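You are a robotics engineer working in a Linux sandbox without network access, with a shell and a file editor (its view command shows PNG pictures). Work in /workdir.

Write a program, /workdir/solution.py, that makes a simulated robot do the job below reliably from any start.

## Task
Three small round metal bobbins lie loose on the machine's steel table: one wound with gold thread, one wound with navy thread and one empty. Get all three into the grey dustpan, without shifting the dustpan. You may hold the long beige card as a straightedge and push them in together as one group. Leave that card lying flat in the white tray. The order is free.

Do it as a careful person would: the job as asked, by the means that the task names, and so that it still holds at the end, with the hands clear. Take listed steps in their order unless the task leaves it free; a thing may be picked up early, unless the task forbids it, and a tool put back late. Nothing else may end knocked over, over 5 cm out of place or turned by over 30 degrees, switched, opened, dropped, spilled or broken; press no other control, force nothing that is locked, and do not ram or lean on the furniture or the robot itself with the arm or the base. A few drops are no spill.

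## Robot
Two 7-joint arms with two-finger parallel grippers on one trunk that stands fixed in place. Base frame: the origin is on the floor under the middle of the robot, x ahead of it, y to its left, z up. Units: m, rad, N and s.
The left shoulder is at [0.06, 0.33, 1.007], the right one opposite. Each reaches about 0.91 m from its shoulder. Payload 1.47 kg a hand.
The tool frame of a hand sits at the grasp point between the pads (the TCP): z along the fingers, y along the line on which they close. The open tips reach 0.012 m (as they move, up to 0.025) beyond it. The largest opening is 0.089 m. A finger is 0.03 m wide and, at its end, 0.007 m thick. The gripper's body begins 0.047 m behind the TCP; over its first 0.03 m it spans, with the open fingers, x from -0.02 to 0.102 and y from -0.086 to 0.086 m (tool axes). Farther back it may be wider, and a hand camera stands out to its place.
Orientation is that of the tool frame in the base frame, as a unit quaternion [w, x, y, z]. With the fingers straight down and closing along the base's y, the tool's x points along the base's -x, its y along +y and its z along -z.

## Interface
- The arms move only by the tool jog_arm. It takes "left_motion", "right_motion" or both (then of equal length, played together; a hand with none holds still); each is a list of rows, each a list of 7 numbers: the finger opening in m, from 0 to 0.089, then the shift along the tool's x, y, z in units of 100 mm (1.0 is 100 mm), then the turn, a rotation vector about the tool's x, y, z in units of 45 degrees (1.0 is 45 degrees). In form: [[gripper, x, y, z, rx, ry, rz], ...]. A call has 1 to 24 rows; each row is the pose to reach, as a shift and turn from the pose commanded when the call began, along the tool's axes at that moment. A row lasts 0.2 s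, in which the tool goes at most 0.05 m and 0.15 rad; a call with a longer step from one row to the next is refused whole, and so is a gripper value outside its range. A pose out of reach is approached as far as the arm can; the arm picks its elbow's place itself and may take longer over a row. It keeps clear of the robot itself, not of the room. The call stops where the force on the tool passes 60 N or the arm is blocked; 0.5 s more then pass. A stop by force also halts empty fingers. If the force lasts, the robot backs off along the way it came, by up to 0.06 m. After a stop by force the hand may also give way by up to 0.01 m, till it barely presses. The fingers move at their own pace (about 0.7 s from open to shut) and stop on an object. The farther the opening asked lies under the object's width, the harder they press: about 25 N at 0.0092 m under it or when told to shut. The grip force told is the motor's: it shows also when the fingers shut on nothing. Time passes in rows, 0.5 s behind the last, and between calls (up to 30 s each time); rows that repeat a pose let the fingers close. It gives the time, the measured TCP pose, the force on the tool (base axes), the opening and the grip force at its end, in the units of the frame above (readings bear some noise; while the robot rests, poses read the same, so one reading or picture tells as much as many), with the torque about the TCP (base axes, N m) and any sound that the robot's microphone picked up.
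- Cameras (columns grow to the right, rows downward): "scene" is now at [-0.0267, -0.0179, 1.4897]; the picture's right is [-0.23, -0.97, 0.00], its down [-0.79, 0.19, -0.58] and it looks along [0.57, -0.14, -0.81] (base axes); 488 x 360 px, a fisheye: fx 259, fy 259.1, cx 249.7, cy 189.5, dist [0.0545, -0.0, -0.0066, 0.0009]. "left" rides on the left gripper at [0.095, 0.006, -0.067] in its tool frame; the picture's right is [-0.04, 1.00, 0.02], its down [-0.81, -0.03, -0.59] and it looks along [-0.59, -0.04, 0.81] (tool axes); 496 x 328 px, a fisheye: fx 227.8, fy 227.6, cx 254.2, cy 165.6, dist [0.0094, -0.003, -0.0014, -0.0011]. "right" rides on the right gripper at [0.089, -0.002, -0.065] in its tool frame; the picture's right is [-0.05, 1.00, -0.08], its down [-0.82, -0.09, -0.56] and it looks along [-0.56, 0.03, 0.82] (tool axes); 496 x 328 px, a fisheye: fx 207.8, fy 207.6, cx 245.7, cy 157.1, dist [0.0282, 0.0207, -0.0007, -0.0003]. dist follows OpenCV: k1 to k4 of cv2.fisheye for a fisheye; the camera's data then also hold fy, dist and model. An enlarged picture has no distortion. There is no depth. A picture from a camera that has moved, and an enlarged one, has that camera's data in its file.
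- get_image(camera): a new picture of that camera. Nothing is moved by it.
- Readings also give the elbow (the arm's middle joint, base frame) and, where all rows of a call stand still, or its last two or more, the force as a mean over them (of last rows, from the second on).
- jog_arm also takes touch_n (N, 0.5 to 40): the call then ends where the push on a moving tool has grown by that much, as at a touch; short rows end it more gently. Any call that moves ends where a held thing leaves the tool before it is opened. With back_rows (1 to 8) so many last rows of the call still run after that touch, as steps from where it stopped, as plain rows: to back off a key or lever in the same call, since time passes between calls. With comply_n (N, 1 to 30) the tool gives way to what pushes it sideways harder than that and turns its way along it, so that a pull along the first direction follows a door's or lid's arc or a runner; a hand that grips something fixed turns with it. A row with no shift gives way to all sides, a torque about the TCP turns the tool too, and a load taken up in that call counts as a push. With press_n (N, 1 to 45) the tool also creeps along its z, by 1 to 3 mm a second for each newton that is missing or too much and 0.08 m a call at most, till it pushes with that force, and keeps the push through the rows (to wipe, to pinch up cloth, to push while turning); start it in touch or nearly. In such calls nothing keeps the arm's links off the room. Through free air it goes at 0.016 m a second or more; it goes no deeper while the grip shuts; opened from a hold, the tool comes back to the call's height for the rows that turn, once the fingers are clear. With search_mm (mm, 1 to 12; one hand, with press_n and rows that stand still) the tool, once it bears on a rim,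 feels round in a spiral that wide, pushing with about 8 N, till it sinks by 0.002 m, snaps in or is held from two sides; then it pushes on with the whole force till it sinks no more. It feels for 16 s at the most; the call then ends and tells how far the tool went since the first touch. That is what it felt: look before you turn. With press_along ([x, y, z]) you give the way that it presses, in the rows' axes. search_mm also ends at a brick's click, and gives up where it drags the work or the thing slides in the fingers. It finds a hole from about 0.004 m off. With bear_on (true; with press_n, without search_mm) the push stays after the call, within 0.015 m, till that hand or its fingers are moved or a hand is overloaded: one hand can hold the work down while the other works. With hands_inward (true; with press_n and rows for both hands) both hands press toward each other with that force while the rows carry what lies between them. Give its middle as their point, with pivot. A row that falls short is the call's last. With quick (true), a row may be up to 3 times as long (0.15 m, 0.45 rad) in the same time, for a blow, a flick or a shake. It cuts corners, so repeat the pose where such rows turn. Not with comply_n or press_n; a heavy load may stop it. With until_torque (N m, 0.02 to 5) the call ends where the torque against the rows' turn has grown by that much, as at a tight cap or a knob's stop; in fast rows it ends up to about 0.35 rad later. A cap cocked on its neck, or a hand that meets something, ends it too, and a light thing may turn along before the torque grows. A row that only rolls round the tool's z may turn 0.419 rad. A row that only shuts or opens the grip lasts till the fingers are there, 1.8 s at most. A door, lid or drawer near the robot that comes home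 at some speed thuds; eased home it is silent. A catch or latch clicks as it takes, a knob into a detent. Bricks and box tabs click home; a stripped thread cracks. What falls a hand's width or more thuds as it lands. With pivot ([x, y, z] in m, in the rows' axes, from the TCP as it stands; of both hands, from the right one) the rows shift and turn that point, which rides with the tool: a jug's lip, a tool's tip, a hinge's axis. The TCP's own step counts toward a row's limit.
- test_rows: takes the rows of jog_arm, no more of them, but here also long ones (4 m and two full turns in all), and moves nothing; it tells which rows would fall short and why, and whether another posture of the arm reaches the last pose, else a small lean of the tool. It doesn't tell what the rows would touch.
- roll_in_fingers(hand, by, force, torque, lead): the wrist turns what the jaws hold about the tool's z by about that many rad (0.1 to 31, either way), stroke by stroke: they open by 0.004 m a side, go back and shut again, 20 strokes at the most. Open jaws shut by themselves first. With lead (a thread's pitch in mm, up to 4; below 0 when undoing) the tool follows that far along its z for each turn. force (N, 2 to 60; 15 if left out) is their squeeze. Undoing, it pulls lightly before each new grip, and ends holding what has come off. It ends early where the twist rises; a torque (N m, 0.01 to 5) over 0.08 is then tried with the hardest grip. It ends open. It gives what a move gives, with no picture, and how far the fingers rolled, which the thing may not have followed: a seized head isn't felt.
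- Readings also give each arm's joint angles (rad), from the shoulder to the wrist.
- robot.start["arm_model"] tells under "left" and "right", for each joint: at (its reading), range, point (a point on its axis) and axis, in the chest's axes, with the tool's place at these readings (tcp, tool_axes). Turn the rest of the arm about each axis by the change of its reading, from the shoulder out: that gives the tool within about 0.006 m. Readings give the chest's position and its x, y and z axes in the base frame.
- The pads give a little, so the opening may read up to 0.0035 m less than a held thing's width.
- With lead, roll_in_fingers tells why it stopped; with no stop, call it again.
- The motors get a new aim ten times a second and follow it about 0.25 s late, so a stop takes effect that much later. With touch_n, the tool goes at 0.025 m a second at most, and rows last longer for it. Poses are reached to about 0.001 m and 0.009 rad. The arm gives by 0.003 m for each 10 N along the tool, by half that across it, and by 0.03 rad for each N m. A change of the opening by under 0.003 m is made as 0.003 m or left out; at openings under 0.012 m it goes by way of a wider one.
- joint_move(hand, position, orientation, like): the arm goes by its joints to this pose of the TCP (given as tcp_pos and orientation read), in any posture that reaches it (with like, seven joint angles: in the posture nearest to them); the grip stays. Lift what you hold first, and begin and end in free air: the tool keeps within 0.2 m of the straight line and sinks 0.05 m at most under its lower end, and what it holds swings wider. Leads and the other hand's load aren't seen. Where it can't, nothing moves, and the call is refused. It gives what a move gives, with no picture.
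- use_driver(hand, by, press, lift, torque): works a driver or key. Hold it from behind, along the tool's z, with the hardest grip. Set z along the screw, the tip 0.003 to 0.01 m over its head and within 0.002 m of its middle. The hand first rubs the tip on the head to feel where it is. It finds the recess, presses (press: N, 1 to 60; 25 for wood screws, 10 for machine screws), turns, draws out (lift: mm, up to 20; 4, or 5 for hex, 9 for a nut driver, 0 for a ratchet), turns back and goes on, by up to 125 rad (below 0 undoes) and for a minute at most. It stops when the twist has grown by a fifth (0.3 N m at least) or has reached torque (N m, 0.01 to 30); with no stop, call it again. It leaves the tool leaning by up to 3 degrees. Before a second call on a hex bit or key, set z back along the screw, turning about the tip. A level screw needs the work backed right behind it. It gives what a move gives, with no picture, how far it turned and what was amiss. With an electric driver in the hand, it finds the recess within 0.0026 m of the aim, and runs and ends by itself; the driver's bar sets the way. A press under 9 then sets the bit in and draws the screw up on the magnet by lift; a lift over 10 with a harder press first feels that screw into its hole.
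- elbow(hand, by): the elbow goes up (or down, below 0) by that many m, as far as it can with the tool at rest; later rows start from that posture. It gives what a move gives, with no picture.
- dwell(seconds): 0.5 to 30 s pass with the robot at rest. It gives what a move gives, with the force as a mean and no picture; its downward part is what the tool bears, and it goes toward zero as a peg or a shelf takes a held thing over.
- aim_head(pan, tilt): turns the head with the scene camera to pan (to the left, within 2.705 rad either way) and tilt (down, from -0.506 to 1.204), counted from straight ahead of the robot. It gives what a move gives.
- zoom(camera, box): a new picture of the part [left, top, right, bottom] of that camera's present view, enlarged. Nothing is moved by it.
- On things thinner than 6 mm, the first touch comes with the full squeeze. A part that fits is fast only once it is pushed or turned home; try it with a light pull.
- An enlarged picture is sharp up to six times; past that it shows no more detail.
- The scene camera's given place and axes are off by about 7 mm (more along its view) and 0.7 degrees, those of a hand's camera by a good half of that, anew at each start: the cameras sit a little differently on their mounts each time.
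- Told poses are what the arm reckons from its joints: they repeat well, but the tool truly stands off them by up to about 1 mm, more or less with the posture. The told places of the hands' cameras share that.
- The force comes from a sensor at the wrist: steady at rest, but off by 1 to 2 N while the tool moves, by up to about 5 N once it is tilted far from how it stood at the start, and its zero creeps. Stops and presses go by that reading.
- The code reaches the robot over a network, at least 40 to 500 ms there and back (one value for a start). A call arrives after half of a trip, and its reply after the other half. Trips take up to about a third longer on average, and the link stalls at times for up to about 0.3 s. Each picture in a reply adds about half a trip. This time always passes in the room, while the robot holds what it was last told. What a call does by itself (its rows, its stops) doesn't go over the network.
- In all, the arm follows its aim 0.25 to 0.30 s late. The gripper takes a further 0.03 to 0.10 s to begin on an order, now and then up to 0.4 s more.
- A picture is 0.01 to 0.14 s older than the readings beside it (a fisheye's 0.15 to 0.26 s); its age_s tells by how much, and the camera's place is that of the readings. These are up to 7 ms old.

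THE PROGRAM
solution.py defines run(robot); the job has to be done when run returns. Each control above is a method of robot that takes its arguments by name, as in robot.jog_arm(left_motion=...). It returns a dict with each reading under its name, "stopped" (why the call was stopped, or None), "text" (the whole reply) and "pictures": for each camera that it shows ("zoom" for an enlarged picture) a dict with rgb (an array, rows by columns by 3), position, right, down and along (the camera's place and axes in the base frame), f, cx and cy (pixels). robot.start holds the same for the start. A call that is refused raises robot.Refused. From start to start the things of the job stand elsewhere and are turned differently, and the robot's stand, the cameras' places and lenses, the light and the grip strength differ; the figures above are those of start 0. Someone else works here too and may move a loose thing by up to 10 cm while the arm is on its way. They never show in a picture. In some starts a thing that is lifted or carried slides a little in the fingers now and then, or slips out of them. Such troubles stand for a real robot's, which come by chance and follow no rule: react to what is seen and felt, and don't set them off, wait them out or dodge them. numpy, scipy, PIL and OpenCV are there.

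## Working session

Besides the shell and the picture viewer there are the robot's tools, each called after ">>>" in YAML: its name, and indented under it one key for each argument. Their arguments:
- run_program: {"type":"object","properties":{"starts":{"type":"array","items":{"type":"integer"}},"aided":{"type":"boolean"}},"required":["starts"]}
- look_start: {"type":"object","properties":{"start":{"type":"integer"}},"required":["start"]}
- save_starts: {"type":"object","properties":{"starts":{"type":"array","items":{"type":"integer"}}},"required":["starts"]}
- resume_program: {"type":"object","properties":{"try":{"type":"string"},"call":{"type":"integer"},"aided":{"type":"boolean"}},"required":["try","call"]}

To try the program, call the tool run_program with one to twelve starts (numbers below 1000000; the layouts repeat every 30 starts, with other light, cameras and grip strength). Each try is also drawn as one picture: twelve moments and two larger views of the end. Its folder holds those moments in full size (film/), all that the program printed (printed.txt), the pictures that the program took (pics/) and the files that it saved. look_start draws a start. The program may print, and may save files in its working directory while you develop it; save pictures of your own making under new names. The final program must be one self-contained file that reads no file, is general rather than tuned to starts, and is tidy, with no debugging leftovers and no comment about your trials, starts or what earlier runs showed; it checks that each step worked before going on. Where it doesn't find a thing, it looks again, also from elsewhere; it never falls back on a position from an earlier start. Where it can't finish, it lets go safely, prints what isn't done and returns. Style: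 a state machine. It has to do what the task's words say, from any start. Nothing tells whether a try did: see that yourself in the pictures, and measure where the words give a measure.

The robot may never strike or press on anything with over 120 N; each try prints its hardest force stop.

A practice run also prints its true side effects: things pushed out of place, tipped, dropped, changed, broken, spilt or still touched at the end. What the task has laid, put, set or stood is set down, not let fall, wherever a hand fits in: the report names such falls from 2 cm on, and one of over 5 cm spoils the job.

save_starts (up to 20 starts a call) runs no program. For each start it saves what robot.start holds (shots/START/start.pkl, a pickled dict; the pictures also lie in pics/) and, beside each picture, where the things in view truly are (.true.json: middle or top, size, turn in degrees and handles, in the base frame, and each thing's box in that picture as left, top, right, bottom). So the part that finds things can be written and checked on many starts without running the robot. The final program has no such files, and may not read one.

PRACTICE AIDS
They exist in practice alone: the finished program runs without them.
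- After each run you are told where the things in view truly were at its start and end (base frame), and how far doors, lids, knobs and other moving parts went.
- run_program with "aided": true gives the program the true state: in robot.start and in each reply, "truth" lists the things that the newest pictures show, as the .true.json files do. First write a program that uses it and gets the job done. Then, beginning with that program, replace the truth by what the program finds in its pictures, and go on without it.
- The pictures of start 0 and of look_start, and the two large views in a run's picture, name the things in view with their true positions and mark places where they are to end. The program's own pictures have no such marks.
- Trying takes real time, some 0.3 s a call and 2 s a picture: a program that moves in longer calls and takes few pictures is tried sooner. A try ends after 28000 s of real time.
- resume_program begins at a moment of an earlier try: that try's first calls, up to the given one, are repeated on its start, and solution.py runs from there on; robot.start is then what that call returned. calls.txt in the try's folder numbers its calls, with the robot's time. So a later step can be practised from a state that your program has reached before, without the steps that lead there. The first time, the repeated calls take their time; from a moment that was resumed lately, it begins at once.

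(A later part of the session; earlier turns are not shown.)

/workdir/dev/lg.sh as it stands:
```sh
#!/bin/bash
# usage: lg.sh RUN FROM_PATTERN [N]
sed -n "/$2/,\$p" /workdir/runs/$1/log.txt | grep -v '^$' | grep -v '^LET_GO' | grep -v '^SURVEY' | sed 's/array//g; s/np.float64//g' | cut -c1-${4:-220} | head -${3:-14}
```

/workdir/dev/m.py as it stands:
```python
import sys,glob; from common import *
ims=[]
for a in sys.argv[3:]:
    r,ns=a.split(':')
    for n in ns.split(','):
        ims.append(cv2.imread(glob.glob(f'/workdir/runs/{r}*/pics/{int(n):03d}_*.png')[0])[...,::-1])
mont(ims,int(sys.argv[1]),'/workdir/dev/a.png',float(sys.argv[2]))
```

>>> run_program:
  starts: [118,115,14,131,132,133,136,137,139,141,142,143]

```text
start 118: the program ran to its end; ended at 536 s after 242 calls; force stops 0; side effects: none; picture: runs/028_start118/film.png
truly, at the start (base frame, m): full gold bobbin middle [0.561, -0.061, 0.921], turned 122.0 degrees; dustpan top [0.535, -0.427, 0.92], turned 91.0 degrees; empty bobbin middle [0.655, -0.24, 0.921], turned -31.0 degrees; full navy bobbin middle [0.522, -0.199, 0.921], turned 74.0 degrees; fly pattern middle [0.566, -0.152, 0.917], turned -92.0 degrees; issue tray top [0.527, 0.217, 0.919], turned -8.0 degrees; issue tray middle [0.527, 0.217, 0.935], turned -8.0 degrees; dustpan middle [0.536, -0.465, 0.947], turned 91.0 degrees
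truly, at the end (base frame, m): full gold bobbin middle [0.541, -0.428, 0.924], turned 37.0 degrees; dustpan top [0.535, -0.427, 0.92], turned 91.0 degrees; empty bobbin middle [0.597, -0.431, 0.924], turned -72.0 degrees; full navy bobbin middle [0.484, -0.432, 0.924], turned 67.0 degrees; fly pattern middle [0.572, 0.211, 0.92], turned -8.0 degrees; issue tray top [0.527, 0.217, 0.919], turned -8.0 degrees; dustpan middle [0.536, -0.465, 0.947], turned 91.0 degrees
truly, parts that move: second pocket setter folder slides from 0 (shut) to 100 (open) mm: -0 at the start, -0 to -0 on the way, -0 at the end; second pocket setter start button slides from 0 (shut) to 5 (open) mm: -0 at the start, -0 to -0 on the way, -0 at the end; second pocket setter emergency stop slides from 0 (shut) to 13 (open) mm: 0 at the start, 0 to 0 on the way, 0 at the end; second pocket setter cupboard door turns from 0 (shut) to 100 (open) degrees: 0 at the start, 0 to 0 on the way, 0 at the end
LAY_CARD: practice release
Done: the three bobbins are in the dustpan and the card lies flat in the tray.

start 115: the program ran to its end; ended at 314 s after 165 calls; force stops 0; side effects: none; picture: runs/028_start115/film.png
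truly, at the start (base frame, m): full gold bobbin middle [0.702, -0.011, 0.925], turned 130.0 degrees; dustpan top [0.594, -0.262, 0.924], turned 85.0 degrees; empty bobbin middle [0.557, -0.003, 0.925], turned 26.0 degrees; full navy bobbin middle [0.475, -0.051, 0.925], turned -16.0 degrees; fly pattern middle [0.541, 0.138, 0.921], turned 92.0 degrees; issue tray top [0.507, 0.335, 0.922], turned 7.0 degrees; issue tray middle [0.507, 0.335, 0.938], turned 7.0 degrees; dustpan middle [0.591, -0.299, 0.951], turned 85.0 degrees
truly, at the end (base frame, m): full gold bobbin middle [0.59, -0.269, 0.928], turned 90.0 degrees; dustpan top [0.594, -0.262, 0.924], turned 85.0 degrees; empty bobbin middle [0.541, -0.264, 0.928], turned 26.0 degrees; full navy bobbin middle [0.651, -0.273, 0.928], turned -17.0 degrees; fly pattern middle [0.456, 0.316, 0.924], turned 17.0 degrees; issue tray top [0.507, 0.335, 0.922], turned 7.0 degrees; issue tray middle [0.507, 0.335, 0.938], turned 7.0 degrees
truly, parts that move: second pocket setter folder slides from 0 (shut) to 100 (open) mm: -0 at the start, -0 to -0 on the way, -0 at the end; second pocket setter start button slides from 0 (shut) to 5 (open) mm: -0 at the start, -0 to -0 on the way, -0 at the end; second pocket setter emergency stop slides from 0 (shut) to 13 (open) mm: 0 at the start, 0 to 0 on the way, 0 at the end
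LAY_CARD: practice release
Done: the three bobbins are in the dustpan and the card lies flat in the tray.

start 14: the program ran to its end; ended at 565 s after 265 calls; force stops 0; side effects: none; picture: runs/028_start14/film.png
truly, at the start (base frame, m): full gold bobbin middle [0.678, -0.068, 0.929], turned -42.0 degrees; dustpan top [0.592, -0.236, 0.929], turned 83.0 degrees; empty bobbin middle [0.601, 0.076, 0.929], turned -90.0 degrees; full navy bobbin middle [0.535, 0.191, 0.929], turned -53.0 degrees; fly pattern middle [0.548, 0.006, 0.925], turned -98.0 degrees; issue tray top [0.506, 0.346, 0.927], turned 2.0 degrees; issue tray middle [0.506, 0.346, 0.944], turned 2.0 degrees; dustpan middle [0.587, -0.274, 0.956], turned 83.0 degrees
truly, at the end (base frame, m): dustpan top [0.592, -0.236, 0.929], turned 83.0 degrees; empty bobbin middle [0.535, -0.239, 0.933], turned -90.0 degrees; full navy bobbin middle [0.59, -0.244, 0.933], turned -53.0 degrees; fly pattern middle [0.522, 0.344, 0.929], turned 170.0 degrees; issue tray top [0.482, 0.351, 0.927], turned -6.0 degrees; issue tray middle [0.482, 0.351, 0.944], turned -6.0 degrees
truly, parts that move: second pocket setter folder slides from 0 (shut) to 100 (open) mm: -0 at the start, -0 to -0 on the way, -0 at the end; second pocket setter start button slides from 0 (shut) to 5 (open) mm: -0 at the start, -0 to -0 on the way, -0 at the end
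SLIDE_CARD: the card isn't where it was seen
LAY_CARD: practice release
PUSH_CARD_OFF_RIM: the tray's rim isn't where it was seen
SLIDE_CARD: the card isn't where it was seen
Done: the three bobbins are in the dustpan and the card lies flat in the tray.

start 131: the program ran to its end; ended at 349 s after 164 calls; force stops 0; side effects: none; picture: runs/028_start131/film.png
truly, at the start (base frame, m): full gold bobbin middle [0.529, 0.166, 0.93], turned -104.0 degrees; dustpan top [0.551, -0.255, 0.93], turned 98.0 degrees; empty bobbin middle [0.633, 0.022, 0.93], turned -8.0 degrees; full navy bobbin middle [0.538, -0.022, 0.93], turned 161.0 degrees; fly pattern middle [0.448, 0.092, 0.926], turned 5.0 degrees; issue tray top [0.455, 0.344, 0.928], turned 1.0 degrees; issue tray middle [0.455, 0.344, 0.944], turned 1.0 degrees; dustpan middle [0.556, -0.293, 0.957], turned 98.0 degrees
truly, at the end (base frame, m): full gold bobbin middle [0.55, -0.26, 0.934], turned -104.0 degrees; dustpan top [0.551, -0.255, 0.93], turned 98.0 degrees; empty bobbin middle [0.496, -0.268, 0.934], turned -47.0 degrees; full navy bobbin middle [0.605, -0.254, 0.934], turned 161.0 degrees; fly pattern middle [0.453, 0.33, 0.93], turned 26.0 degrees; issue tray top [0.455, 0.344, 0.928], turned 1.0 degrees; issue tray middle [0.455, 0.344, 0.944], turned 1.0 degrees
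truly, parts that move: second pocket setter folder slides from 0 (shut) to 100 (open) mm: -0 at the start, -0 to -0 on the way, -0 at the end; second pocket setter start button slides from 0 (shut) to 5 (open) mm: -0 at the start, -0 to -0 on the way, -0 at the end
LAY_CARD: practice release
Done: the three bobbins are in the dustpan and the card lies flat in the tray.

start 132: the program ran to its end; ended at 513 s after 241 calls; force stops 0; side effects: none; picture: runs/028_start132/film.png
truly, at the start (base frame, m): full gold bobbin middle [0.62, -0.053, 0.922], turned 126.0 degrees; dustpan top [0.626, -0.3, 0.922], turned 80.0 degrees; empty bobbin middle [0.664, -0.085, 0.922], turned -56.0 degrees; full navy bobbin middle [0.699, -0.039, 0.922], turned -3.0 degrees; fly pattern middle [0.574, 0.065, 0.919], turned -103.0 degrees; issue tray top [0.606, 0.271, 0.92], turned 6.0 degrees; issue tray middle [0.606, 0.271, 0.936], turned 6.0 degrees; dustpan middle [0.619, -0.337, 0.949], turned 80.0 degrees
truly, at the end (base frame, m): full gold bobbin middle [0.569, -0.295, 0.926], turned 86.0 degrees; dustpan top [0.626, -0.3, 0.922], turned 80.0 degrees; full navy bobbin middle [0.622, -0.304, 0.926], turned -42.0 degrees; fly pattern middle [0.645, 0.275, 0.922], turned -176.0 degrees; issue tray top [0.606, 0.271, 0.92], turned 6.0 degrees
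truly, parts that move: second pocket setter folder slides from 0 (shut) to 100 (open) mm: -0 at the start, -0 to -0 on the way, -0 at the end; second pocket setter start button slides from 0 (shut) to 5 (open) mm: -0 at the start, -0 to -0 on the way, -0 at the end; second pocket setter emergency stop slides from 0 (shut) to 13 (open) mm: 0 at the start, 0 to 0 on the way, 0 at the end
LAY_CARD: practice release
Done: the three bobbins are in the dustpan and the card lies flat in the tray.

start 133: the program ran to its end; ended at 391 s after 193 calls; force stops 0; side effects: none; picture: runs/028_start133/film.png
truly, at the start (base frame, m): full gold bobbin middle [0.588, -0.012, 0.917], turned 3.0 degrees; dustpan top [0.584, -0.25, 0.917], turned 86.0 degrees; empty bobbin middle [0.602, -0.064, 0.917], turned 108.0 degrees; full navy bobbin middle [0.561, 0.088, 0.917], turned 173.0 degrees; fly pattern middle [0.486, 0.08, 0.913], turned 3.0 degrees; issue tray top [0.525, 0.332, 0.915], turned 2.0 degrees; dustpan middle [0.581, -0.288, 0.943], turned 86.0 degrees; issue tray middle [0.525, 0.332, 0.93], turned 2.0 degrees
truly, at the end (base frame, m): full gold bobbin middle [0.528, -0.251, 0.921], turned 3.0 degrees; dustpan top [0.584, -0.25, 0.917], turned 86.0 degrees; empty bobbin middle [0.638, -0.26, 0.921], turned 101.0 degrees; full navy bobbin middle [0.582, -0.254, 0.921], turned -113.0 degrees; fly pattern middle [0.479, 0.316, 0.916], turned 17.0 degrees; issue tray top [0.525, 0.333, 0.915], turned 2.0 degrees
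truly, parts that move: second pocket setter folder slides from 0 (shut) to 100 (open) mm: -0 at the start, -0 to -0 on the way, -0 at the end; second pocket setter start button slides from 0 (shut) to 5 (open) mm: -0 at the start, -0 to -0 on the way, -0 at the end
LAY_CARD: practice release
Done: the three bobbins are in the dustpan and the card lies flat in the tray.

start 136: the program ran to its end; ended at 471 s after 212 calls; force stops 0; side effects: issue tray was pushed out of place; picture: runs/028_start136/film.png
truly, at the start (base frame, m): full gold bobbin middle [0.495, -0.145, 0.929], turned -17.0 degrees; dustpan top [0.587, -0.49, 0.929], turned -88.0 degrees; empty bobbin middle [0.536, -0.187, 0.929], turned -39.0 degrees; full navy bobbin middle [0.601, 0.14, 0.929], turned 171.0 degrees; fly pattern middle [0.508, 0.011, 0.925], turned 180.0 degrees; issue tray top [0.519, 0.289, 0.927], turned -175.0 degrees; issue tray middle [0.519, 0.289, 0.942], turned -175.0 degrees
truly, at the end (base frame, m): full gold bobbin middle [0.634, -0.468, 0.933], turned -17.0 degrees; dustpan top [0.587, -0.49, 0.929], turned -89.0 degrees; empty bobbin middle [0.527, -0.473, 0.933], turned -39.0 degrees; full navy bobbin middle [0.577, -0.465, 0.932], turned 168.0 degrees; fly pattern middle [0.488, 0.206, 0.928], turned -178.0 degrees; issue tray top [0.511, 0.219, 0.927], turned -177.0 degrees; dustpan middle [0.586, -0.452, 0.955], turned -89.0 degrees
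truly, parts that move: second pocket setter folder slides from 0 (shut) to 100 (open) mm: -0 at the start, -0 to -0 on the way, -0 at the end; second pocket setter start button slides from 0 (shut) to 5 (open) mm: -0 at the start, -0 to -0 on the way, -0 at the end; second pocket setter emergency stop slides from 0 (shut) to 13 (open) mm: 0 at the start, 0 to 0 on the way, 0 at the end; second pocket setter cupboard door turns from 0 (shut) to 100 (open) degrees: 0 at the start, 0 to 0 on the way, 0 at the end
LAY_CARD: practice release
Done: the three bobbins are in the dustpan and the card lies flat in the tray.

start 137: the program ran to its end; ended at 316 s after 174 calls; force stops 0; side effects: none; picture: runs/028_start137/film.png
truly, at the start (base frame, m): full gold bobbin middle [0.535, 0.077, 0.927], turned 53.0 degrees; dustpan top [0.543, -0.365, 0.926], turned 105.0 degrees; empty bobbin middle [0.485, -0.085, 0.927], turned 107.0 degrees; full navy bobbin middle [0.545, -0.11, 0.927], turned 68.0 degrees; fly pattern middle [0.532, -0.029, 0.923], turned 101.0 degrees; issue tray top [0.465, 0.297, 0.925], turned -161.0 degrees; issue tray middle [0.465, 0.297, 0.941], turned -161.0 degrees; dustpan middle [0.553, -0.401, 0.953], turned 105.0 degrees
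truly, at the end (base frame, m): full gold bobbin middle [0.544, -0.366, 0.93], turned 53.0 degrees; dustpan top [0.543, -0.365, 0.926], turned 105.0 degrees; empty bobbin middle [0.491, -0.384, 0.93], turned 108.0 degrees; full navy bobbin middle [0.598, -0.355, 0.93], turned 68.0 degrees; fly pattern middle [0.449, 0.272, 0.926], turned -166.0 degrees; issue tray top [0.465, 0.297, 0.925], turned -161.0 degrees; dustpan middle [0.553, -0.401, 0.953], turned 105.0 degrees; issue tray middle [0.465, 0.297, 0.941], turned -161.0 degrees
truly, parts that move: second pocket setter folder slides from 0 (shut) to 100 (open) mm: -0 at the start, -0 to -0 on the way, -0 at the end; second pocket setter start button slides from 0 (shut) to 5 (open) mm: -0 at the start, -0 to -0 on the way, -0 at the end; second pocket setter emergency stop slides from 0 (shut) to 13 (open) mm: 0 at the start, 0 to 0 on the way, 0 at the end; second pocket setter cupboard door turns from 0 (shut) to 100 (open) degrees: 0 at the start, 0 to 0 on the way, 0 at the end
LAY_CARD: practice release
Done: the three bobbins are in the dustpan and the card lies flat in the tray.

start 139: the program ran to its end; ended at 286 s after 144 calls; force stops 0; side effects: none; picture: runs/028_start139/film.png
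truly, at the start (base frame, m): full gold bobbin middle [0.569, 0.145, 0.924], turned 65.0 degrees; dustpan top [0.55, -0.255, 0.923], turned 95.0 degrees; empty bobbin middle [0.538, 0.09, 0.924], turned -155.0 degrees; full navy bobbin middle [0.501, 0.139, 0.924], turned -138.0 degrees; fly pattern middle [0.453, 0.064, 0.92], turned 7.0 degrees; issue tray top [0.464, 0.339, 0.921], turned 3.0 degrees; issue tray middle [0.464, 0.339, 0.937], turned 3.0 degrees; dustpan middle [0.553, -0.293, 0.95], turned 95.0 degrees
truly, at the end (base frame, m): full gold bobbin middle [0.555, -0.262, 0.927], turned 65.0 degrees; dustpan top [0.55, -0.255, 0.923], turned 95.0 degrees; empty bobbin middle [0.609, -0.256, 0.927], turned -157.0 degrees; full navy bobbin middle [0.501, -0.267, 0.927], turned 175.0 degrees; fly pattern middle [0.468, 0.339, 0.923], turned 14.0 degrees; issue tray top [0.464, 0.339, 0.921], turned 3.0 degrees; issue tray middle [0.464, 0.339, 0.937], turned 3.0 degrees
truly, parts that move: second pocket setter folder slides from 0 (shut) to 100 (open) mm: -0 at the start, -0 to -0 on the way, -0 at the end; second pocket setter start button slides from 0 (shut) to 5 (open) mm: -0 at the start, -0 to -0 on the way, -0 at the end
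LAY_CARD: practice release
Done: the three bobbins are in the dustpan and the card lies flat in the tray.

start 141: the program ran to its end; ended at 428 s after 222 calls; force stops 0; side effects: none; picture: runs/028_start141/film.png
truly, at the start (base frame, m): full gold bobbin middle [0.561, 0.107, 0.923], turned 136.0 degrees; dustpan top [0.544, -0.293, 0.922], turned 79.0 degrees; empty bobbin middle [0.458, 0.113, 0.923], turned 75.0 degrees; full navy bobbin middle [0.667, -0.103, 0.923], turned 78.0 degrees; fly pattern middle [0.499, -0.024, 0.919], turned -158.0 degrees; issue tray top [0.535, 0.275, 0.921], turned 2.0 degrees; issue tray middle [0.535, 0.275, 0.936], turned 2.0 degrees; dustpan middle [0.537, -0.33, 0.949], turned 79.0 degrees
truly, at the end (base frame, m): full gold bobbin middle [0.495, -0.282, 0.927], turned 139.0 degrees; dustpan top [0.544, -0.293, 0.922], turned 79.0 degrees; empty bobbin middle [0.546, -0.294, 0.927], turned 75.0 degrees; full navy bobbin middle [0.598, -0.309, 0.927], turned 38.0 degrees; fly pattern middle [0.574, 0.278, 0.922], turned 179.0 degrees; issue tray top [0.535, 0.275, 0.921], turned 2.0 degrees
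truly, parts that move: second pocket setter folder slides from 0 (shut) to 100 (open) mm: -0 at the start, -0 to -0 on the way, -0 at the end; second pocket setter start button slides from 0 (shut) to 5 (open) mm: -0 at the start, -0 to -0 on the way, -0 at the end; second pocket setter emergency stop slides from 0 (shut) to 13 (open) mm: 0 at the start, 0 to 0 on the way, 0 at the end
LAY_CARD: practice release
Done: the three bobbins are in the dustpan and the card lies flat in the tray.

start 142: the program ran to its end; ended at 404 s after 217 calls; force stops 0; side effects: none; picture: runs/028_start142/film.png
truly, at the start (base frame, m): full gold bobbin middle [0.637, 0.058, 0.917], turned 105.0 degrees; dustpan top [0.563, -0.274, 0.917], turned 86.0 degrees; empty bobbin middle [0.625, -0.002, 0.917], turned 11.0 degrees; full navy bobbin middle [0.453, 0.002, 0.917], turned 120.0 degrees; fly pattern middle [0.561, 0.031, 0.913], turned 0.0 degrees; issue tray top [0.569, 0.336, 0.915], turned -2.0 degrees; issue tray middle [0.569, 0.336, 0.931], turned -2.0 degrees; dustpan middle [0.56, -0.312, 0.943], turned 86.0 degrees
truly, at the end (base frame, m): full gold bobbin middle [0.561, -0.279, 0.921], turned 64.0 degrees; dustpan top [0.563, -0.274, 0.917], turned 86.0 degrees; full navy bobbin middle [0.507, -0.275, 0.921], turned 119.0 degrees; fly pattern middle [0.61, 0.338, 0.916], turned -9.0 degrees; issue tray top [0.569, 0.336, 0.915], turned -2.0 degrees
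truly, parts that move: second pocket setter folder slides from 0 (shut) to 100 (open) mm: -0 at the start, -0 to -0 on the way, -0 at the end; second pocket setter start button slides from 0 (shut) to 5 (open) mm: -0 at the start, -0 to -0 on the way, -0 at the end
LAY_CARD: practice release
Done: the three bobbins are in the dustpan and the card lies flat in the tray.

start 143: the program ran to its end; ended at 524 s after 260 calls; force stops 0; side effects: none; picture: runs/028_start143/film.png
truly, at the start (base frame, m): full gold bobbin middle [0.63, 0.207, 0.916], turned -33.0 degrees; dustpan top [0.616, -0.208, 0.916], turned 89.0 degrees; empty bobbin middle [0.674, -0.008, 0.916], turned -179.0 degrees; full navy bobbin middle [0.718, 0.058, 0.916], turned 102.0 degrees; fly pattern middle [0.529, 0.099, 0.912], turned 47.0 degrees; issue tray top [0.547, 0.361, 0.914], turned 2.0 degrees; issue tray middle [0.547, 0.361, 0.93], turned 2.0 degrees
truly, at the end (base frame, m): full gold bobbin middle [0.618, -0.218, 0.92], turned -32.0 degrees; dustpan top [0.616, -0.209, 0.916], turned 89.0 degrees; full navy bobbin middle [0.56, -0.219, 0.92], turned 63.0 degrees; fly pattern middle [0.584, 0.365, 0.915], turned -4.0 degrees; issue tray top [0.546, 0.362, 0.914], turned 2.0 degrees
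truly, parts that move: second pocket setter folder slides from 0 (shut) to 100 (open) mm: -0 at the start, -0 to -0 on the way, -0 at the end; second pocket setter start button slides from 0 (shut) to 5 (open) mm: -0 at the start, -0 to -0 on the way, -0 at the end
LAY_CARD: practice release
Done: the three bobbins are in the dustpan and the card lies flat in the tray.
```

```bash
cd /workdir && dev/lg.sh 028_start136 MEASURE_CARD 30 260; echo; dev/lg.sh 028_start14 MEASURE_CARD 40 260; tail -60 runs/028_start136/calls.txt | cut -c1-200
```

```text
MEASURE_CARD @175.7 calib left [508.3  12.3   1.7   0.3   0.6] [-0.1 -0.   0.1 -0.1  0.   0.1]
agree [-0.  -1.1] above 0.69 at [68.9 10.2] -3.1 [0.0647 0.197 ] 
SLIDE_CARD @201.3 edge [0.4 9.7] 
SLIDE_CARD @218.9 seen (([ 0.2, -1.8]), (0.1), ([0.0659, 0.1974])) tip -0.1 left 9 to [36.3 10.1] -30 open 0.0811 0.0807 0.5 
MEASURE_CARD @250.7 agree [-1.8 -0.6] above 0.69 at [35.7  9. ] -35.6 [0.0668 0.1996] 
SLIDE_CARD @264.4 seen (([ 0.2, -1.3]), (-0.1), ([0.0653, 0.1972])) tip 0.0 left 5 to [18.2 21.6] -36 open 0.0827 0.0828 0.4 
MEASURE_CARD @289.9 agree [0.1 0.1] above 0.69 at [20.3 19.5] -35.9 [0.0667 0.1987] 
TAKE_CARD @303.6 
LAY_CARD @316.9 RELEASE 13 [8, 9, 10, 11, 12, 13, 14, 15, 16] LAY_CARD: practice release
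CHECK_CARD @330.7 above 0.62 gap 0.0894 
INSPECT_RIM @340.8 lean [(([0.504, 0.178]), -8, -86, (0.014)), (([0.502, 0.199]), 3, 94, (0.036)), (([0.503, 0.189]), -2, 94, (0.101))] 
PUSH_CARD_OFF_RIM @344.8 rim 35.9 
CHECK_CARD @371.9 above 0.61 gap 0.0899 
INSPECT_RIM @381.9 lean [(([0.499, 0.147]), -9, -87, (0.029)), (([0.498, 0.168]), 2, 93, (0.038)), (([0.499, 0.158]), -3, 93, (0.099))] 
PUSH_CARD_OFF_RIM @385.3 rim 35.7 
CHECK_CARD @412.6 above 0.62 gap 0.0865 
INSPECT_RIM @423.3 lean [(([0.49, 0.11]), -9, -87, (0.124)), (([0.491, 0.13 ]), 2, 93, (0.04)), (([0.491, 0.12 ]), -3, 93, (0.133))] 
PUSH_CARD_OFF_RIM @426.4 rim 35.5 
CHECK_CARD @455.5 above 0.67 gap -0.0069 Done: the three bobbins are in the dustpan and the card lies flat in the tray.

MEASURE_CARD @155.2 calib left [546.2   7.   -1.3  -2.9  -0.7] [ 0.4  0.3 -0.5  0.2  0.2 -0.5]
agree [-0.3  3.1] above 0.64 at [84.5 -2. ] 78.1 [0.061  0.1996] 
SLIDE_CARD @182.0 edge [ 2.  82.3] 
SLIDE_CARD @198.5 seen (([-0.4,  1. ]), (0.4), ([0.0616, 0.2025])) tip 1.4 left 11 to [36.3 63.8] 30 open 0.0768 0.077 0.5 
MEASURE_CARD @238.9 agree [ 0.2 -0. ] above 0.63 at [35.4 70.6] 30.5 [0.0627 0.1999] 
SLIDE_CARD @253.2 seen None SLIDE_CARD: the card isn't where it was seen
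MEASURE_CARD @265.6 agree [ 0.1 -0.3] above 0.63 at [35.5 70.6] 30.4 [0.0628 0.1996] 
SLIDE_CARD @278.9 seen (([0.6, 0.8]), (-0.1), ([0.0636, 0.2026])) tip 1.9 left 5 to [18.3 60.2] 30 open 0.0788 0.0788 0.6 
MEASURE_CARD @301.9 agree [ 0.1 -0.1] above 0.63 at [21.7 62.9] 30.4 [0.0623 0.1993] 
TAKE_CARD @315.2 
LAY_CARD @326.2 RELEASE 14 [9, 10, 11, 12, 13, 14, 15, 16, 17, 18] LAY_CARD: practice release
CHECK_CARD @340.6 above 0.61 
INSPECT_RIM @350.8 lean [(([0.504, 0.143]), 2, -88, (0.042))] 
PUSH_CARD_OFF_RIM @354.1 PUSH_CARD_OFF_RIM: the tray's rim isn't where it was seen
CHECK_CARD @371.0 above 0.61 
INSPECT_RIM @381.5 lean [(([0.49 , 0.119]), 7, None, (0.044)), (([0.494, 0.111]), 6, -88, (0.076))] 
MEASURE_CARD @384.9 agree [-0.1  0.7] above 0.61 at [ 33.6 116.6] 3.7 [0.0637 0.2   ] 
SLIDE_CARD @391.8 seen (([0.6, 7.7]), (-0.0), ([0.0644, 0.1892])) tip 2.0 left 7 to [ 36.3 118.2] 34 open 0.08 0.0797 1.0 
CHECK_CARD @420.0 above 0.67 
INSPECT_RIM @430.5 lean [(([0.495, 0.122]), 27, None, (0.038)), (([0.501, 0.115]), 26, -97, (0.093))] 
MEASURE_CARD @434.7 agree [-0.3  0.8] above 0.67 at [ 38.9 119.5] 22.9 [0.0637 0.2006] 
SLIDE_CARD @441.7 seen (([0.5, 4.2]), (0.0), ([0.0641, 0.2104])) SLIDE_CARD: the card isn't where it was seen
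CHECK_CARD @450.9 above 0.67 
INSPECT_RIM @461.3 lean [(([0.495, 0.122]), 27, None, (0.041)), (([0.501, 0.115]), 26, -97, (0.093))] 
MEASURE_CARD @465.4 agree [-0.4  1.1] above 0.67 at [ 38.8 119.2] 22.9 [0.0634 0.2004] 
SLIDE_CARD @472.4 seen (([0.3, 6.1]), (-0.1), ([0.0642, 0.1919])) tip 1.9 left 7 to [ 18.3 107.2] 30 open 0.0796 0.0794 0.7 
MEASURE_CARD @498.4 agree [ 0.8 -2.6] above 0.67 at [ 23.1 113.2] 30.0 [0.0629 0.2   ] 
TAKE_CARD @512.4 
LAY_CARD @524.6 down [ 0.   0.3 -0.5] [-0.01 -0.01  0.01] 
CHECK_CARD @549.5 above 0.68 gap -0.0271 Done: the three bobbins are in the dustpan and the card lies flat in the tray.
153 340.8 s joint_move
154 341.2 s zoom
155 344.8 s joint_move
156 345.2 s zoom
157 349.9 s joint_move
158 352.7 s jog_arm
159 355.5 s jog_arm
160 358.8 s jog_arm
161 362.7 s jog_arm
162 365.4 s jog_arm
163 367.0 s jog_arm
164 368.1 s jog_arm
165 371.9 s joint_move
166 373.2 s aim_head
167 373.5 s get_image
168 374.0 s zoom
169 374.5 s zoom
170 375.1 s zoom
171 375.6 s zoom
172 381.9 s joint_move
173 382.3 s zoom
174 385.3 s joint_move
175 385.6 s zoom
176 389.4 s joint_move
177 392.0 s jog_arm
178 394.9 s jog_arm
179 398.2 s jog_arm
180 402.1 s jog_arm
181 405.7 s jog_arm
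182 407.4 s jog_arm
183 408.6 s jog_arm
184 412.6 s joint_move
185 413.9 s aim_head
186 414.3 s get_image
187 414.9 s zoom
188 415.4 s zoom
189 416.0 s zoom
190 416.5 s zoom
191 423.3 s joint_move
192 423.6 s zoom
193 426.4 s joint_move
194 426.7 s zoom
195 431.7 s joint_move
196 434.2 s jog_arm
197 437.2 s jog_arm
198 442.5 s jog_arm
199 446.4 s jog_arm
200 448.7 s jog_arm
201 450.2 s jog_arm
202 451.4 s jog_arm
203 455.5 s joint_move
204 456.9 s aim_head
205 457.2 s get_image
206 457.7 s zoom
207 458.2 s zoom
208 458.7 s zoom
209 459.1 s zoom
210 465.8 s joint_move
211 466.1 s zoom
212 471.0 s joint_move
```

View /workdir/runs/028_start136/film.png

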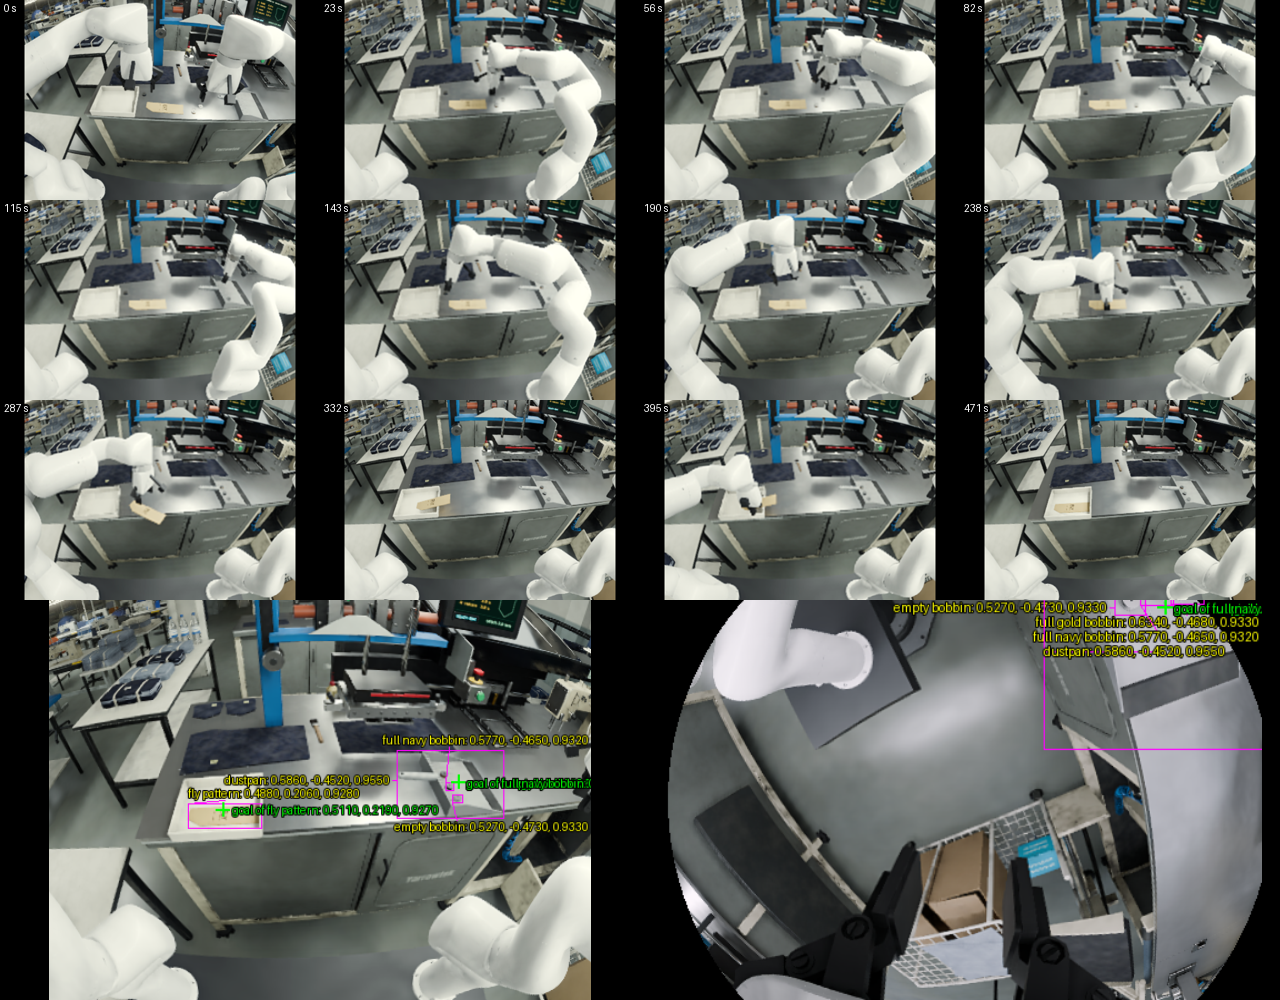

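```bash
cd /workdir/dev && export OMP_NUM_THREADS=1 && python3 m.py 3 0.9 028_start136:154,156,173,175,192,194 && grep -n "def find_leaning_card" -A62 p1_vision.py
```

```text
Traceback (most recent call last):
  File "/workdir/dev/m.py", line 6, in <module>
    ims.append(cv2.imread(glob.glob(f'/workdir/runs/{r}*/pics/{int(n):03d}_*.png')[0])[...,::-1])
                          ~~~~~~~~~~~~~~~~~~~~~~~~~~~~~~~~~~~~~~~~~~~~~~~~~~~~~~~~^^^
IndexError: list index out of range
```

View /workdir/dev/a.png

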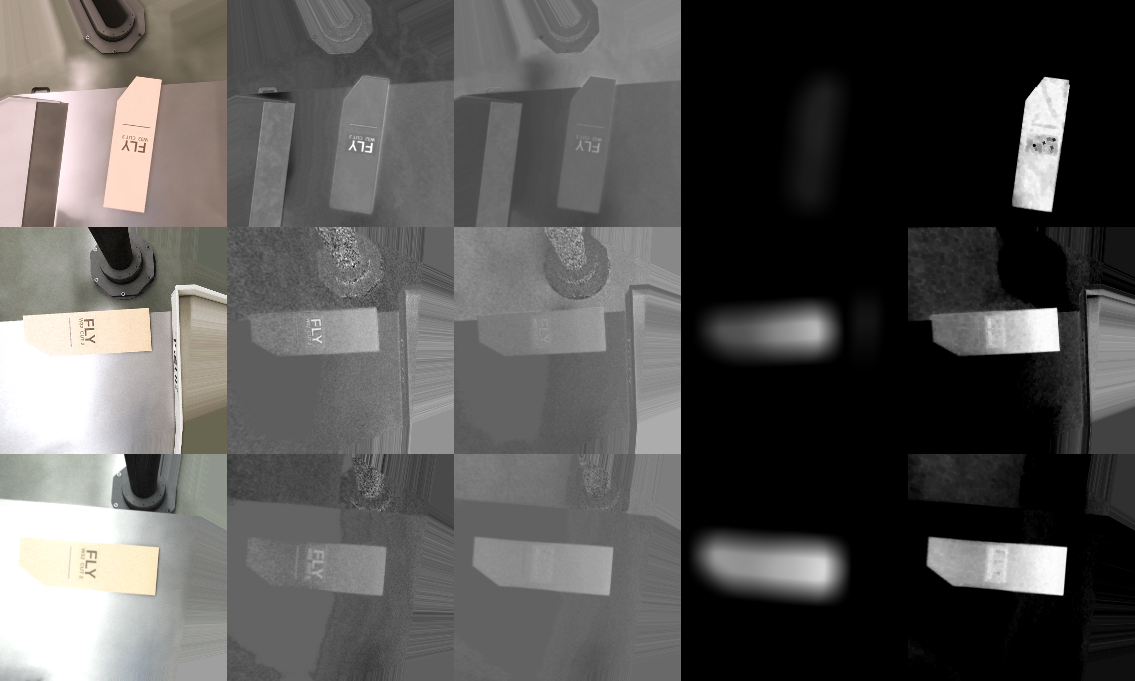

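```bash
cd /workdir/dev && ls ../runs/028_start136/pics | grep png | tail -32 | tr '\n' ' '; grep -n "def find_card" -B2 -A135 p1_vision.py | sed -n 1,175p
```

```text
157_zoom.png 158_zoom.png 159_zoom.png 161_zoom.png 163_zoom.png 177_scene.png 178_zoom.png 179_zoom.png 180_zoom.png 181_zoom.png 183_zoom.png 185_zoom.png 198_scene.png 199_zoom.png 200_zoom.png 201_zoom.png 202_zoom.png 204_zoom.png 206_zoom.png 218_scene.png 219_zoom.png 220_zoom.png 221_zoom.png 222_zoom.png 224_zoom.png 226_zoom.png 238_scene.png 239_zoom.png 240_zoom.png 241_zoom.png 242_zoom.png 244_zoom.png 196-
197-
198:def find_card(view, z, region):
199-    """The card lying on the level z within the region, its y along its length, or None."""
200-    places = region.world(grid(*[np.arange(-s / 2, s / 2, CARD_CELL) for s in region.size]))
201-    points = at_height(places, z + CARD_THICKNESS / 2)
202-    shown = view.shows(points)
203-    if not shown.any():
204-        return None
205-    logs = np.log(cv2.GaussianBlur(view.rgb, (0, 0), 0.8) + 12)
206-    colours = np.dstack([logs[..., 0] - logs[..., 1], logs[..., 1] - logs[..., 2], 0.15 * logs.mean(-1)])
207-    seen = view.sample(colours, points)
208-    colours -= np.median(seen[shown & (seen[..., 2] >= np.percentile(seen[shown][:, 2], 30))], 0)
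209-    tint = view.sample(colours, points)
210-    lit = tint[..., :2] + np.minimum(tint[..., 2:], 0.02) * [0.45, 1.15]    # shade makes all things look warmer
211-    overexposed = view.sample(view.rgb, points)[..., 0] > 245                # its red then says nothing
212-    beige = np.clip(np.minimum(2 * lit[..., 0] + overexposed, lit[..., 1]), 0, 0.25) * shown
213-    beige = cv2.blur(cv2.medianBlur(np.uint8(1000 * beige), 21) / 1000, (27, 27), borderType=cv2.BORDER_CONSTANT)
214-    seed = np.unravel_index(np.argmax(beige), beige.shape)
215-    own = np.median(tint[distance(places, places[seed]) < 0.02], 0)
216-    if DEBUG == 3: LOG.append((beige.max(), (beige * (distance(places, places[seed]) > 0.2)).max(), np.linalg.norm(own[:2])))
217-    return outline_card(view, likeness(colours, own), points, seed) if beige[seed] > 0.025 else None
218-
219-
220-def likeness(colours, own):
221-    """How much each pixel looks like the card, from 0 to 1, whether it is in the shade or printed on."""
222-    contrast, shade = np.linalg.norm(own[:2]), np.float32([*own[:2], -0.06])
223-    shaded = np.clip((colours - own)[..., :2] @ shade[:2] / contrast ** 2, 0, 1.5)[..., None] * shade
224-    plain = 1 - np.minimum(np.linalg.norm(colours - own - shaded, axis=-1) / contrast, 1)
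225-    return cv2.morphologyEx(plain, cv2.MORPH_CLOSE, np.ones((5, 5)))
226-
227-
228-def outline_card(view, alike, points, seed):
229-    """The card that the patch of like colour round points[seed] makes, or None if its shape isn't a card's."""
230-    image, z = view.sample(alike, points) * view.shows(points), points[seed][2] - CARD_THICKNESS / 2
231-    disc, fits = cv2.getStructuringElement(cv2.MORPH_ELLIPSE, (17, 17)), [(0.0, None)]
232-    for least in (0.6, 0.5, 0.4, 0.3, 0.2):       # the card's tint varies along it with the light
233-        mask = ndimage.binary_fill_holes(ndimage.binary_closing(image > least))
234-        labels = ndimage.label(cv2.morphologyEx(mask.astype(np.uint8), cv2.MORPH_OPEN, disc))[0]
235-        if not labels[seed]:
236-            continue
237-        inside = points[labels == labels[seed]][:, :2]
238-        middle, (a, b), degrees = cv2.minAreaRect((inside * 1000).astype(np.float32))
239-        pose = [*np.array(middle) / 1000, np.radians(degrees + 90 * (a > b)), min(a, b) / 1000, max(a, b) / 1000]
240-        pose, match = CARD_FRAME.refine(view, 0.15 * alike, z, pose, [(1, 0), (0, 1)], (0.002, 0.001))
241-        filled = len(inside) * CARD_CELL ** 2 / (pose[3] * pose[4])
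242-        if DEBUG == 2: LOG.append(np.r_[least,match,filled,pose[3:]])
243-        if 0.043 < pose[3] < 0.1 and 0.12 < pose[4] < 0.28 and 0.7 < filled < 1.1:
244-            card = Thing(pose[:2], wrap(pose[2], np.pi), pose[3:])
245-            fits.append((match + min(filled, 0.9) + 0.05 * bool(whole(card)), card))
246-    return max(fits, key=lambda fit: fit[0])[1]
247-
248-
249-def whole(card):
250-    """The card if it shows in its full shape, as it does when it lies flat and nothing hides it; else None."""
251-    return card if card and 0.052 < card.size[0] < 0.08 and 0.162 < card.size[1] < 0.238 else None
252-
253-
254-def find_leaning_card(view, table, tray, size, region):
255-    """The card of the known size near the tray, and the rim that it leans on as a frame whose x points downhill
256-    (None if it lies flat); or None. The slope on which the card shows in its true size is the right one."""
257-    flat, level = find_card(view, table + TRAY_FLOOR / 2, region), find_card(view, table + TRAY_HEIGHT, region)
258-    rims = [tray.part(way * (tray.size - TRAY_WALL) / 2, (0, 0), heading(way)) for way in circle(4)]
259-    fits = []
260-    if flat and not (tray.gap(flat.outline()).min() < -0.018 and tray.gap(flat.outline()).max() > 0.012):
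261-        fits.append((flat, None, np.zeros(2)))
262-    for turn, rounds in ((0, 3), (np.pi, 3), (np.pi, 0)) if level else ():      # outward, inward, level on two rims
263-        rim = max(rims, key=lambda r: r.local(level.outline())[:, 0].max()).part([0, 0], (0, 0), turn)
264-        card, gradient = level, np.zeros(2)
265-        while card and rounds:
266-            gradient = -rim.ahead() * TRAY_HEIGHT / max(rim.local(card.outline())[:, 0].max(), 0.045)
267-            card, rounds = find_card(view.sloped(rim.xy, gradient), table + TRAY_HEIGHT, region), rounds - 1
268-        if card and rim.local(card.xy)[0] > -0.015:
269-            fits.append((card, rim, gradient))
270-
271-    def misfit(fit):
272-        return np.abs(fit[0].size * np.hypot(1, fit[2] @ rot_z(fit[0].yaw)[:2, :2]) / size - 1).sum()
273-
274-    if DEBUG: print('lean', [(f[0].xy.round(3), round(np.degrees(f[0].yaw)), f[1] and round(np.degrees(f[1].yaw)), round(misfit(f),3)) for f in fits], end=' ')
275-    return min(fits, key=misfit)[:2] if any(misfit(fit) < 0.2 for fit in fits) else None
276-
277-
278-def find_bobbins(view, z, region):
279-    """Bobbins standing on the level z, the clearest first, as (score, xy): a dark hole in an even disc."""
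280-    cell = 0.001
281-    places = region.world(grid(*[np.arange(-s / 2, s / 2, cell) for s in region.size]))
282-    tone, top = view.tone(0.5), z + BOBBIN_HEIGHT
283-    image = view.sample(tone, at_height(places, top))
284-    hollow = cv2.GaussianBlur(image, (0, 0), 4) - cv2.GaussianBlur(image, (0, 0), 1.5)
285-    spots = places[(hollow == cv2.dilate(hollow, np.ones((9, 9)))) & (hollow > 0.06)]
286-    radii = np.array([0.0006, 0.0014, 0.0052, 0.007, 0.009])
287-    near = grid(*[np.linspace(-0.004, 0.004, 17)] * 2)
288-    found = []
289-    for spot in spots[view.shows(at_height(spots, top), 10)]:
290-        rings = view.sample(tone, at_height(spot + radii[:, None, None] * circle(16), top))
291-        hole, disc = rings[:2].mean(), rings[2:]
292-        score = (np.median(disc) - hole) / (0.025 + disc.std())
293-        if score > 3:
294-            weight = np.maximum((np.median(disc) + hole) / 2 - view.sample(tone, at_height(spot + near, top)), 1e-9)
295-            found.append((float(score), spot + (weight[..., None] * near).sum((0, 1)) / weight.sum()))
296-    found.sort(key=lambda item: -item[0])
297-    return [item for k, item in enumerate(found) if all(distance(item[1], xy) > 0.02 for _, xy in found[:k])]
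298-#CUT
299-DEBUG=False
300-LOG=[]
```

```bash
cd /workdir/dev && sed -n '/def card_stowage/,$p' p3_plan.py
```

```text
    def card_stowage(self, arm, card):
        """The poses that take the card as it lies, carry it as level as can be and lay it down; or None."""
        approach = self.face_grip(card) if self.untried(card.xy, card.yaw, 0.04) else None
        for pitch in (22, 55) if approach else ():
            carry, lay = self.card_carry(card, approach[-1], pitch)
            if (clearance(hulls(interpolate(carry, 0.02)), self.fixtures()) > 0.004
                    and arm.reaches([*approach, *carry, *lay])):
                return approach, carry, lay
        return None

    def card_routes(self, slant):
        """Pairs (cost, the card's places) for ways onto the table's edge, to lie there at that slant. Fingers astride
        the card can only turn it and shift it sideways, so a way is made of up to three shifts with turns between."""
        card, edge = self.card, self.edge
        least = np.minimum(self.gaps(card.outline()).min(0) - [0.012, 0.008, 0.007, 0.007], LEAST_GAPS)

        def extended(routes, moves):
            for cost, route in routes:
                for shift, turn in moves(route[-1]):
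                    length = abs(shift) + 0.1 * abs(turn)
                    places = [route[-1].part([k * shift, 0], card.size, k * turn)
                              for k in np.linspace(0, 1, int(length / 0.012) + 2)[1:]]
                    gaps = self.gaps(np.array([place.outline() for place in places])).min(1)
                    if (gaps > least).all():
                        cramped = 200 * (np.maximum(GOOD_GAPS - gaps, 0) ** 2).sum()
                        yield cost + (length + cramped + 0.04) * (length > 0), [*route, places[-1]]

        def shifts(lengths):
            return lambda place: [(shift, 0) for shift in lengths
                                  if not shift or 0.03 < edge.local(place.world([shift, 0]))[0] < BARE_DEPTH]

        def turns(place, angles=np.radians(np.arange(-150, 151, 15))):
            return [(0, turn) for turn in angles if not turn or edge.local(place.xy)[0] > 0.03]

        def aims(place):
            angles = wrap(edge.yaw + np.array([-slant, slant]) - place.yaw, np.pi)
            return turns(place, angles * (np.abs(angles) > 0.1))

        def run_out(place):
            return [((CARD_INSET - edge.local(place.xy)[0]) / np.cos(place.yaw - edge.yaw), 0)]

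        routes = [(0.0, [card])]
        for moves in (shifts(np.arange(-2, 3) * 0.03), turns, shifts(np.arange(-10, 11) * 0.018), aims, run_out):
            routes = extended(routes, moves)
        for cost, route in routes:
            if self.gaps(route[-1].outline()).min() > 0.005:
                direct = distance(route[-2].xy, card.xy) + abs(route[-2].yaw - card.yaw) < 1e-6
                wrist = abs(route[-1].xy[1] - 0.01 - 0.27 * np.sin(wrap(route[-1].yaw, np.pi))) * (not direct)
                yield cost + wrist + 5 * max(wrist - 0.1, 0), route

    def astride(self, arm, route, z, slack=CARD_SLACK):
        """The poses, from above, of fingers that come down astride the card with that slack, their tips to the
        height z, and steer it along the route without squeezing it; or None."""
        places = route[:1] * 2
        for a, b in zip(route, route[1:]):
            shift, turn = np.sign(np.round([a.local(b.xy)[0], b.yaw - a.yaw], 4))
            places += [b.part([shift * CARD_SLACK / 2, 0], b.size, turn * CARD_PLAY), b] if shift or turn else []
        for roll in (np.pi / 2, -np.pi / 2):
            poses = []
            for place in places:
                lean = 0.015 * (self.edge.local(place.xy)[0] < 0.05)    # lifts the outer finger clear of the edge
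                axes = rot_y(lean) @ rot_z(place.yaw + roll) @ DOWN
                poses.append(Pose.standing(place.xy, z, axes, place.size[0] + (CARD_SLACK if poses else slack)))
            poses += [replace(poses[-1], opening=poses[-1].opening + 0.009)] * 2    # frees a card that sits askew
            if clearance(hulls(poses[:1] + interpolate(poses, 0.02)), self.fixtures()) > 0.003:
                for aside in (0.03, 0.0):
                    above = poses[0].at_height(self.table + SAFE_HEIGHT).shifted(aside * poses[0].axes[:, 0])
                    if clearance(above.hull(), self.fixtures()) > 0.01 and arm.reaches([above, *poses]):
                        return [above, *poses]
        return None

    def card_steering(self, arm, route):
        """The poses that steer the card over the table. After a long way they stop short, for another look."""
        *halts, berth = route
        if distance(halts[0].xy, berth.xy) > 0.045 or any(abs(halt.yaw - berth.yaw) > 0.3 for halt in halts):
            berth = berth.part([0.018 / np.cos(berth.yaw - self.edge.yaw), 0], berth.size)
        return self.astride(arm, [*halts, berth], self.table)

    def card_slide(self, arms):
        """The arm and its poses that steer the card to where the left hand can take it, or None."""
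        for slant in CARD_SLANTS:
            routes = [(cost, route) for cost, route in by_cost(self.card_routes(slant))[:300] if self.face_grip(route[-1])]
            for arm in (arms["left"], arms["right"]):
                route = cheapest(routes, lambda r: self.card_steering(arm, r) and self.card_stowage(arms["left"], r[-1]))
                if route:
                    return arm, self.card_steering(arm, route)
        return None

    def leans_in(self, rim):
        return self.tray.gap(rim.world([0.02, 0])) < 0

    def tray_room(self, points, rim):
        """How far points stay inside the tray's walls, that of the rim apart."""
        inward = np.maximum(0.03 - rim.local(points)[..., :1], 0) * rim.ahead()
        return -self.tray.gap(points + inward).max(-1) - TRAY_WALL

    def card_landing(self, card, rim):
        """The best shift along one of a leaning card's axes that takes it downhill off the rim, as (the room that
        it then has, direction, length). A wall that its low end grazes on the way turns it."""
        high = -np.sign(card.local(card.xy + rim.ahead())[1]) * card.size[1] / 2
        overhang, askew = -rim.local(card.outline())[:, 0].min(), wrap(self.tray.yaw - card.yaw, np.pi / 2)
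        shifts = []
        for way in circle(4) @ rot_z(card.yaw)[:2, :2].T:
            if way @ rim.ahead() > 0.3:
                drop, length = np.maximum(overhang + [0.005, 0.016], 0) / (way @ rim.ahead())
                ends = [Thing(card.world([0, high]) + drop * way, card.yaw + k * askew) for k in (0, 0.2, 0.4, 0.6, 0.8)]
                landed = np.array([end.part([0, -high], card.size).outline() for end in ends])
                if self.leans_in(rim):
                    room = (np.minimum(self.tray_room(landed, rim), 0.02) - 0.001 * np.arange(len(ends))).max()
                else:
                    room = min(self.pan.gap(landed[0]).min() - 0.01, self.edge.local(landed[0].mean(0))[0] - 0.03, 0.012)
                shifts.append((room - 0.01 * length, way, length))
        return max(shifts, key=lambda shift: shift[0])

    def card_lineup(self, arm, card, rim):
        """The poses that steer a card that leans into the tray to where a push lands it, or None."""
        low, z, options = np.sign(card.local(card.xy + rim.ahead())[1]), self.table + TRAY_FLOOR + 0.006, []
        width, length = card.size
        for grip, turn, shift in product(low * np.arange(0, length / 2 - 0.024, 0.012),
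                                         np.radians(np.arange(-60, 61, 10)), np.arange(-5, 6) * 0.012):
            route = [card.part([0, grip], card.size, k * turn) for k in (0, 0.5, 1)]
            route.append(route[-1].part([shift, 0], card.size))
            end = route[-1].part([0, -grip], card.size)
            feet, middles, fingers = (
                self.tray.gap(np.array([place.part([0, y], size).outline() for place in route])).max(1)
                for y, size in ((low * length / 2 - grip, (width, 0)), (-grip, (0, 0)), (0, (width + 0.045, 0.03))))
            if feet.max() <= max(feet[0], -0.012) and middles.max() <= max(middles[0], -0.01) and fingers.max() < -0.008:
                room = self.card_landing(end, rim)[0]
                if room > 0.002:
                    options.append((0.02 * abs(turn) + abs(shift) - 10 * room, ([route[0], *route[2:]], end)))
        best = cheapest(options, lambda o: self.astride(arm, o[0], z, 0.016) and self.card_push(arm, o[1], rim))
        return best and self.astride(arm, best[0], z, 0.016)

    def card_push(self, arm, card, rim):
        """For a leaning card: the poses, from above, that feel the rim's top beside it, and those of a stroke
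        at that height which pushes the card off. Or None."""
        _, way, length = self.card_landing(card, rim)
        push = Thing(card.xy, heading(way))
        outline, uphill = push.local(card.outline()), -rim.local(card.outline())[:, 0]
        back, half = outline.max(0)
        aside = np.clip(outline[uphill > min(uphill.max() - 0.012, 0), 1].mean(), 0.015 - half, half - 0.015)
        spots = replace(self.tray, size=self.tray.size - TRAY_WALL).outline()
        spots = sorted(spots[card.gap(spots) > 0.045], key=lambda xy: distance(xy, card.xy) + self.edge.local(xy)[0])
        for spot, lean, roll in product(spots[:24:4], (0, 0.15, 0.3), (np.pi / 2, -np.pi / 2)):
            stroke = push.world([(-back - 0.033 - 0.04 * lean, aside), (length - back - 0.035, aside), (length - back, aside)])
            top, *stroke = (Pose.standing(xy, self.table + TRAY_HEIGHT + 0.001, rot_y(tilt) @ rot_z(push.yaw + roll) @ DOWN, 0.004)
                            for xy, tilt in zip((spot, *stroke), (0, -lean, 0, 0)))
            poses = [top.backed(0.07), top, stroke[0].shifted(0.07 * UP), *stroke]
            if clearance(hulls(poses), self.fixtures()) > 0 and arm.reaches(poses):
                return poses
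        return None

    def edge_probe(self, arm, near):
        """The poses, from above, that lay the side of the fingers against the table's front edge; or None."""
        options = []
        for offset in np.arange(-0.12, 0.13, 0.02):
            for flip in (0, np.pi):
                outside, inside = (Pose.standing(self.edge.world([x - 0.015, self.edge.local(near)[1] + offset]),
                                                 self.table - 0.01, rot_z(self.edge.yaw + flip) @ DOWN, 0.015)
                                   for x in (-0.03, 0.0))
                room = clearance(hulls([outside, inside]), self.fixtures() + self.card_blocks())
                options.append((0.05 * abs(offset) - min(room, 0.015),
                                [outside.at_height(self.table + SAFE_HEIGHT), outside, inside]))
        return cheapest(options, arm.reaches)
#CUT
```

```bash
cd /workdir/dev && export OMP_NUM_THREADS=1 && python3 m.py 3 0.9 028_start136:183,185,204,206,224,226
```

```text
(no output)
```

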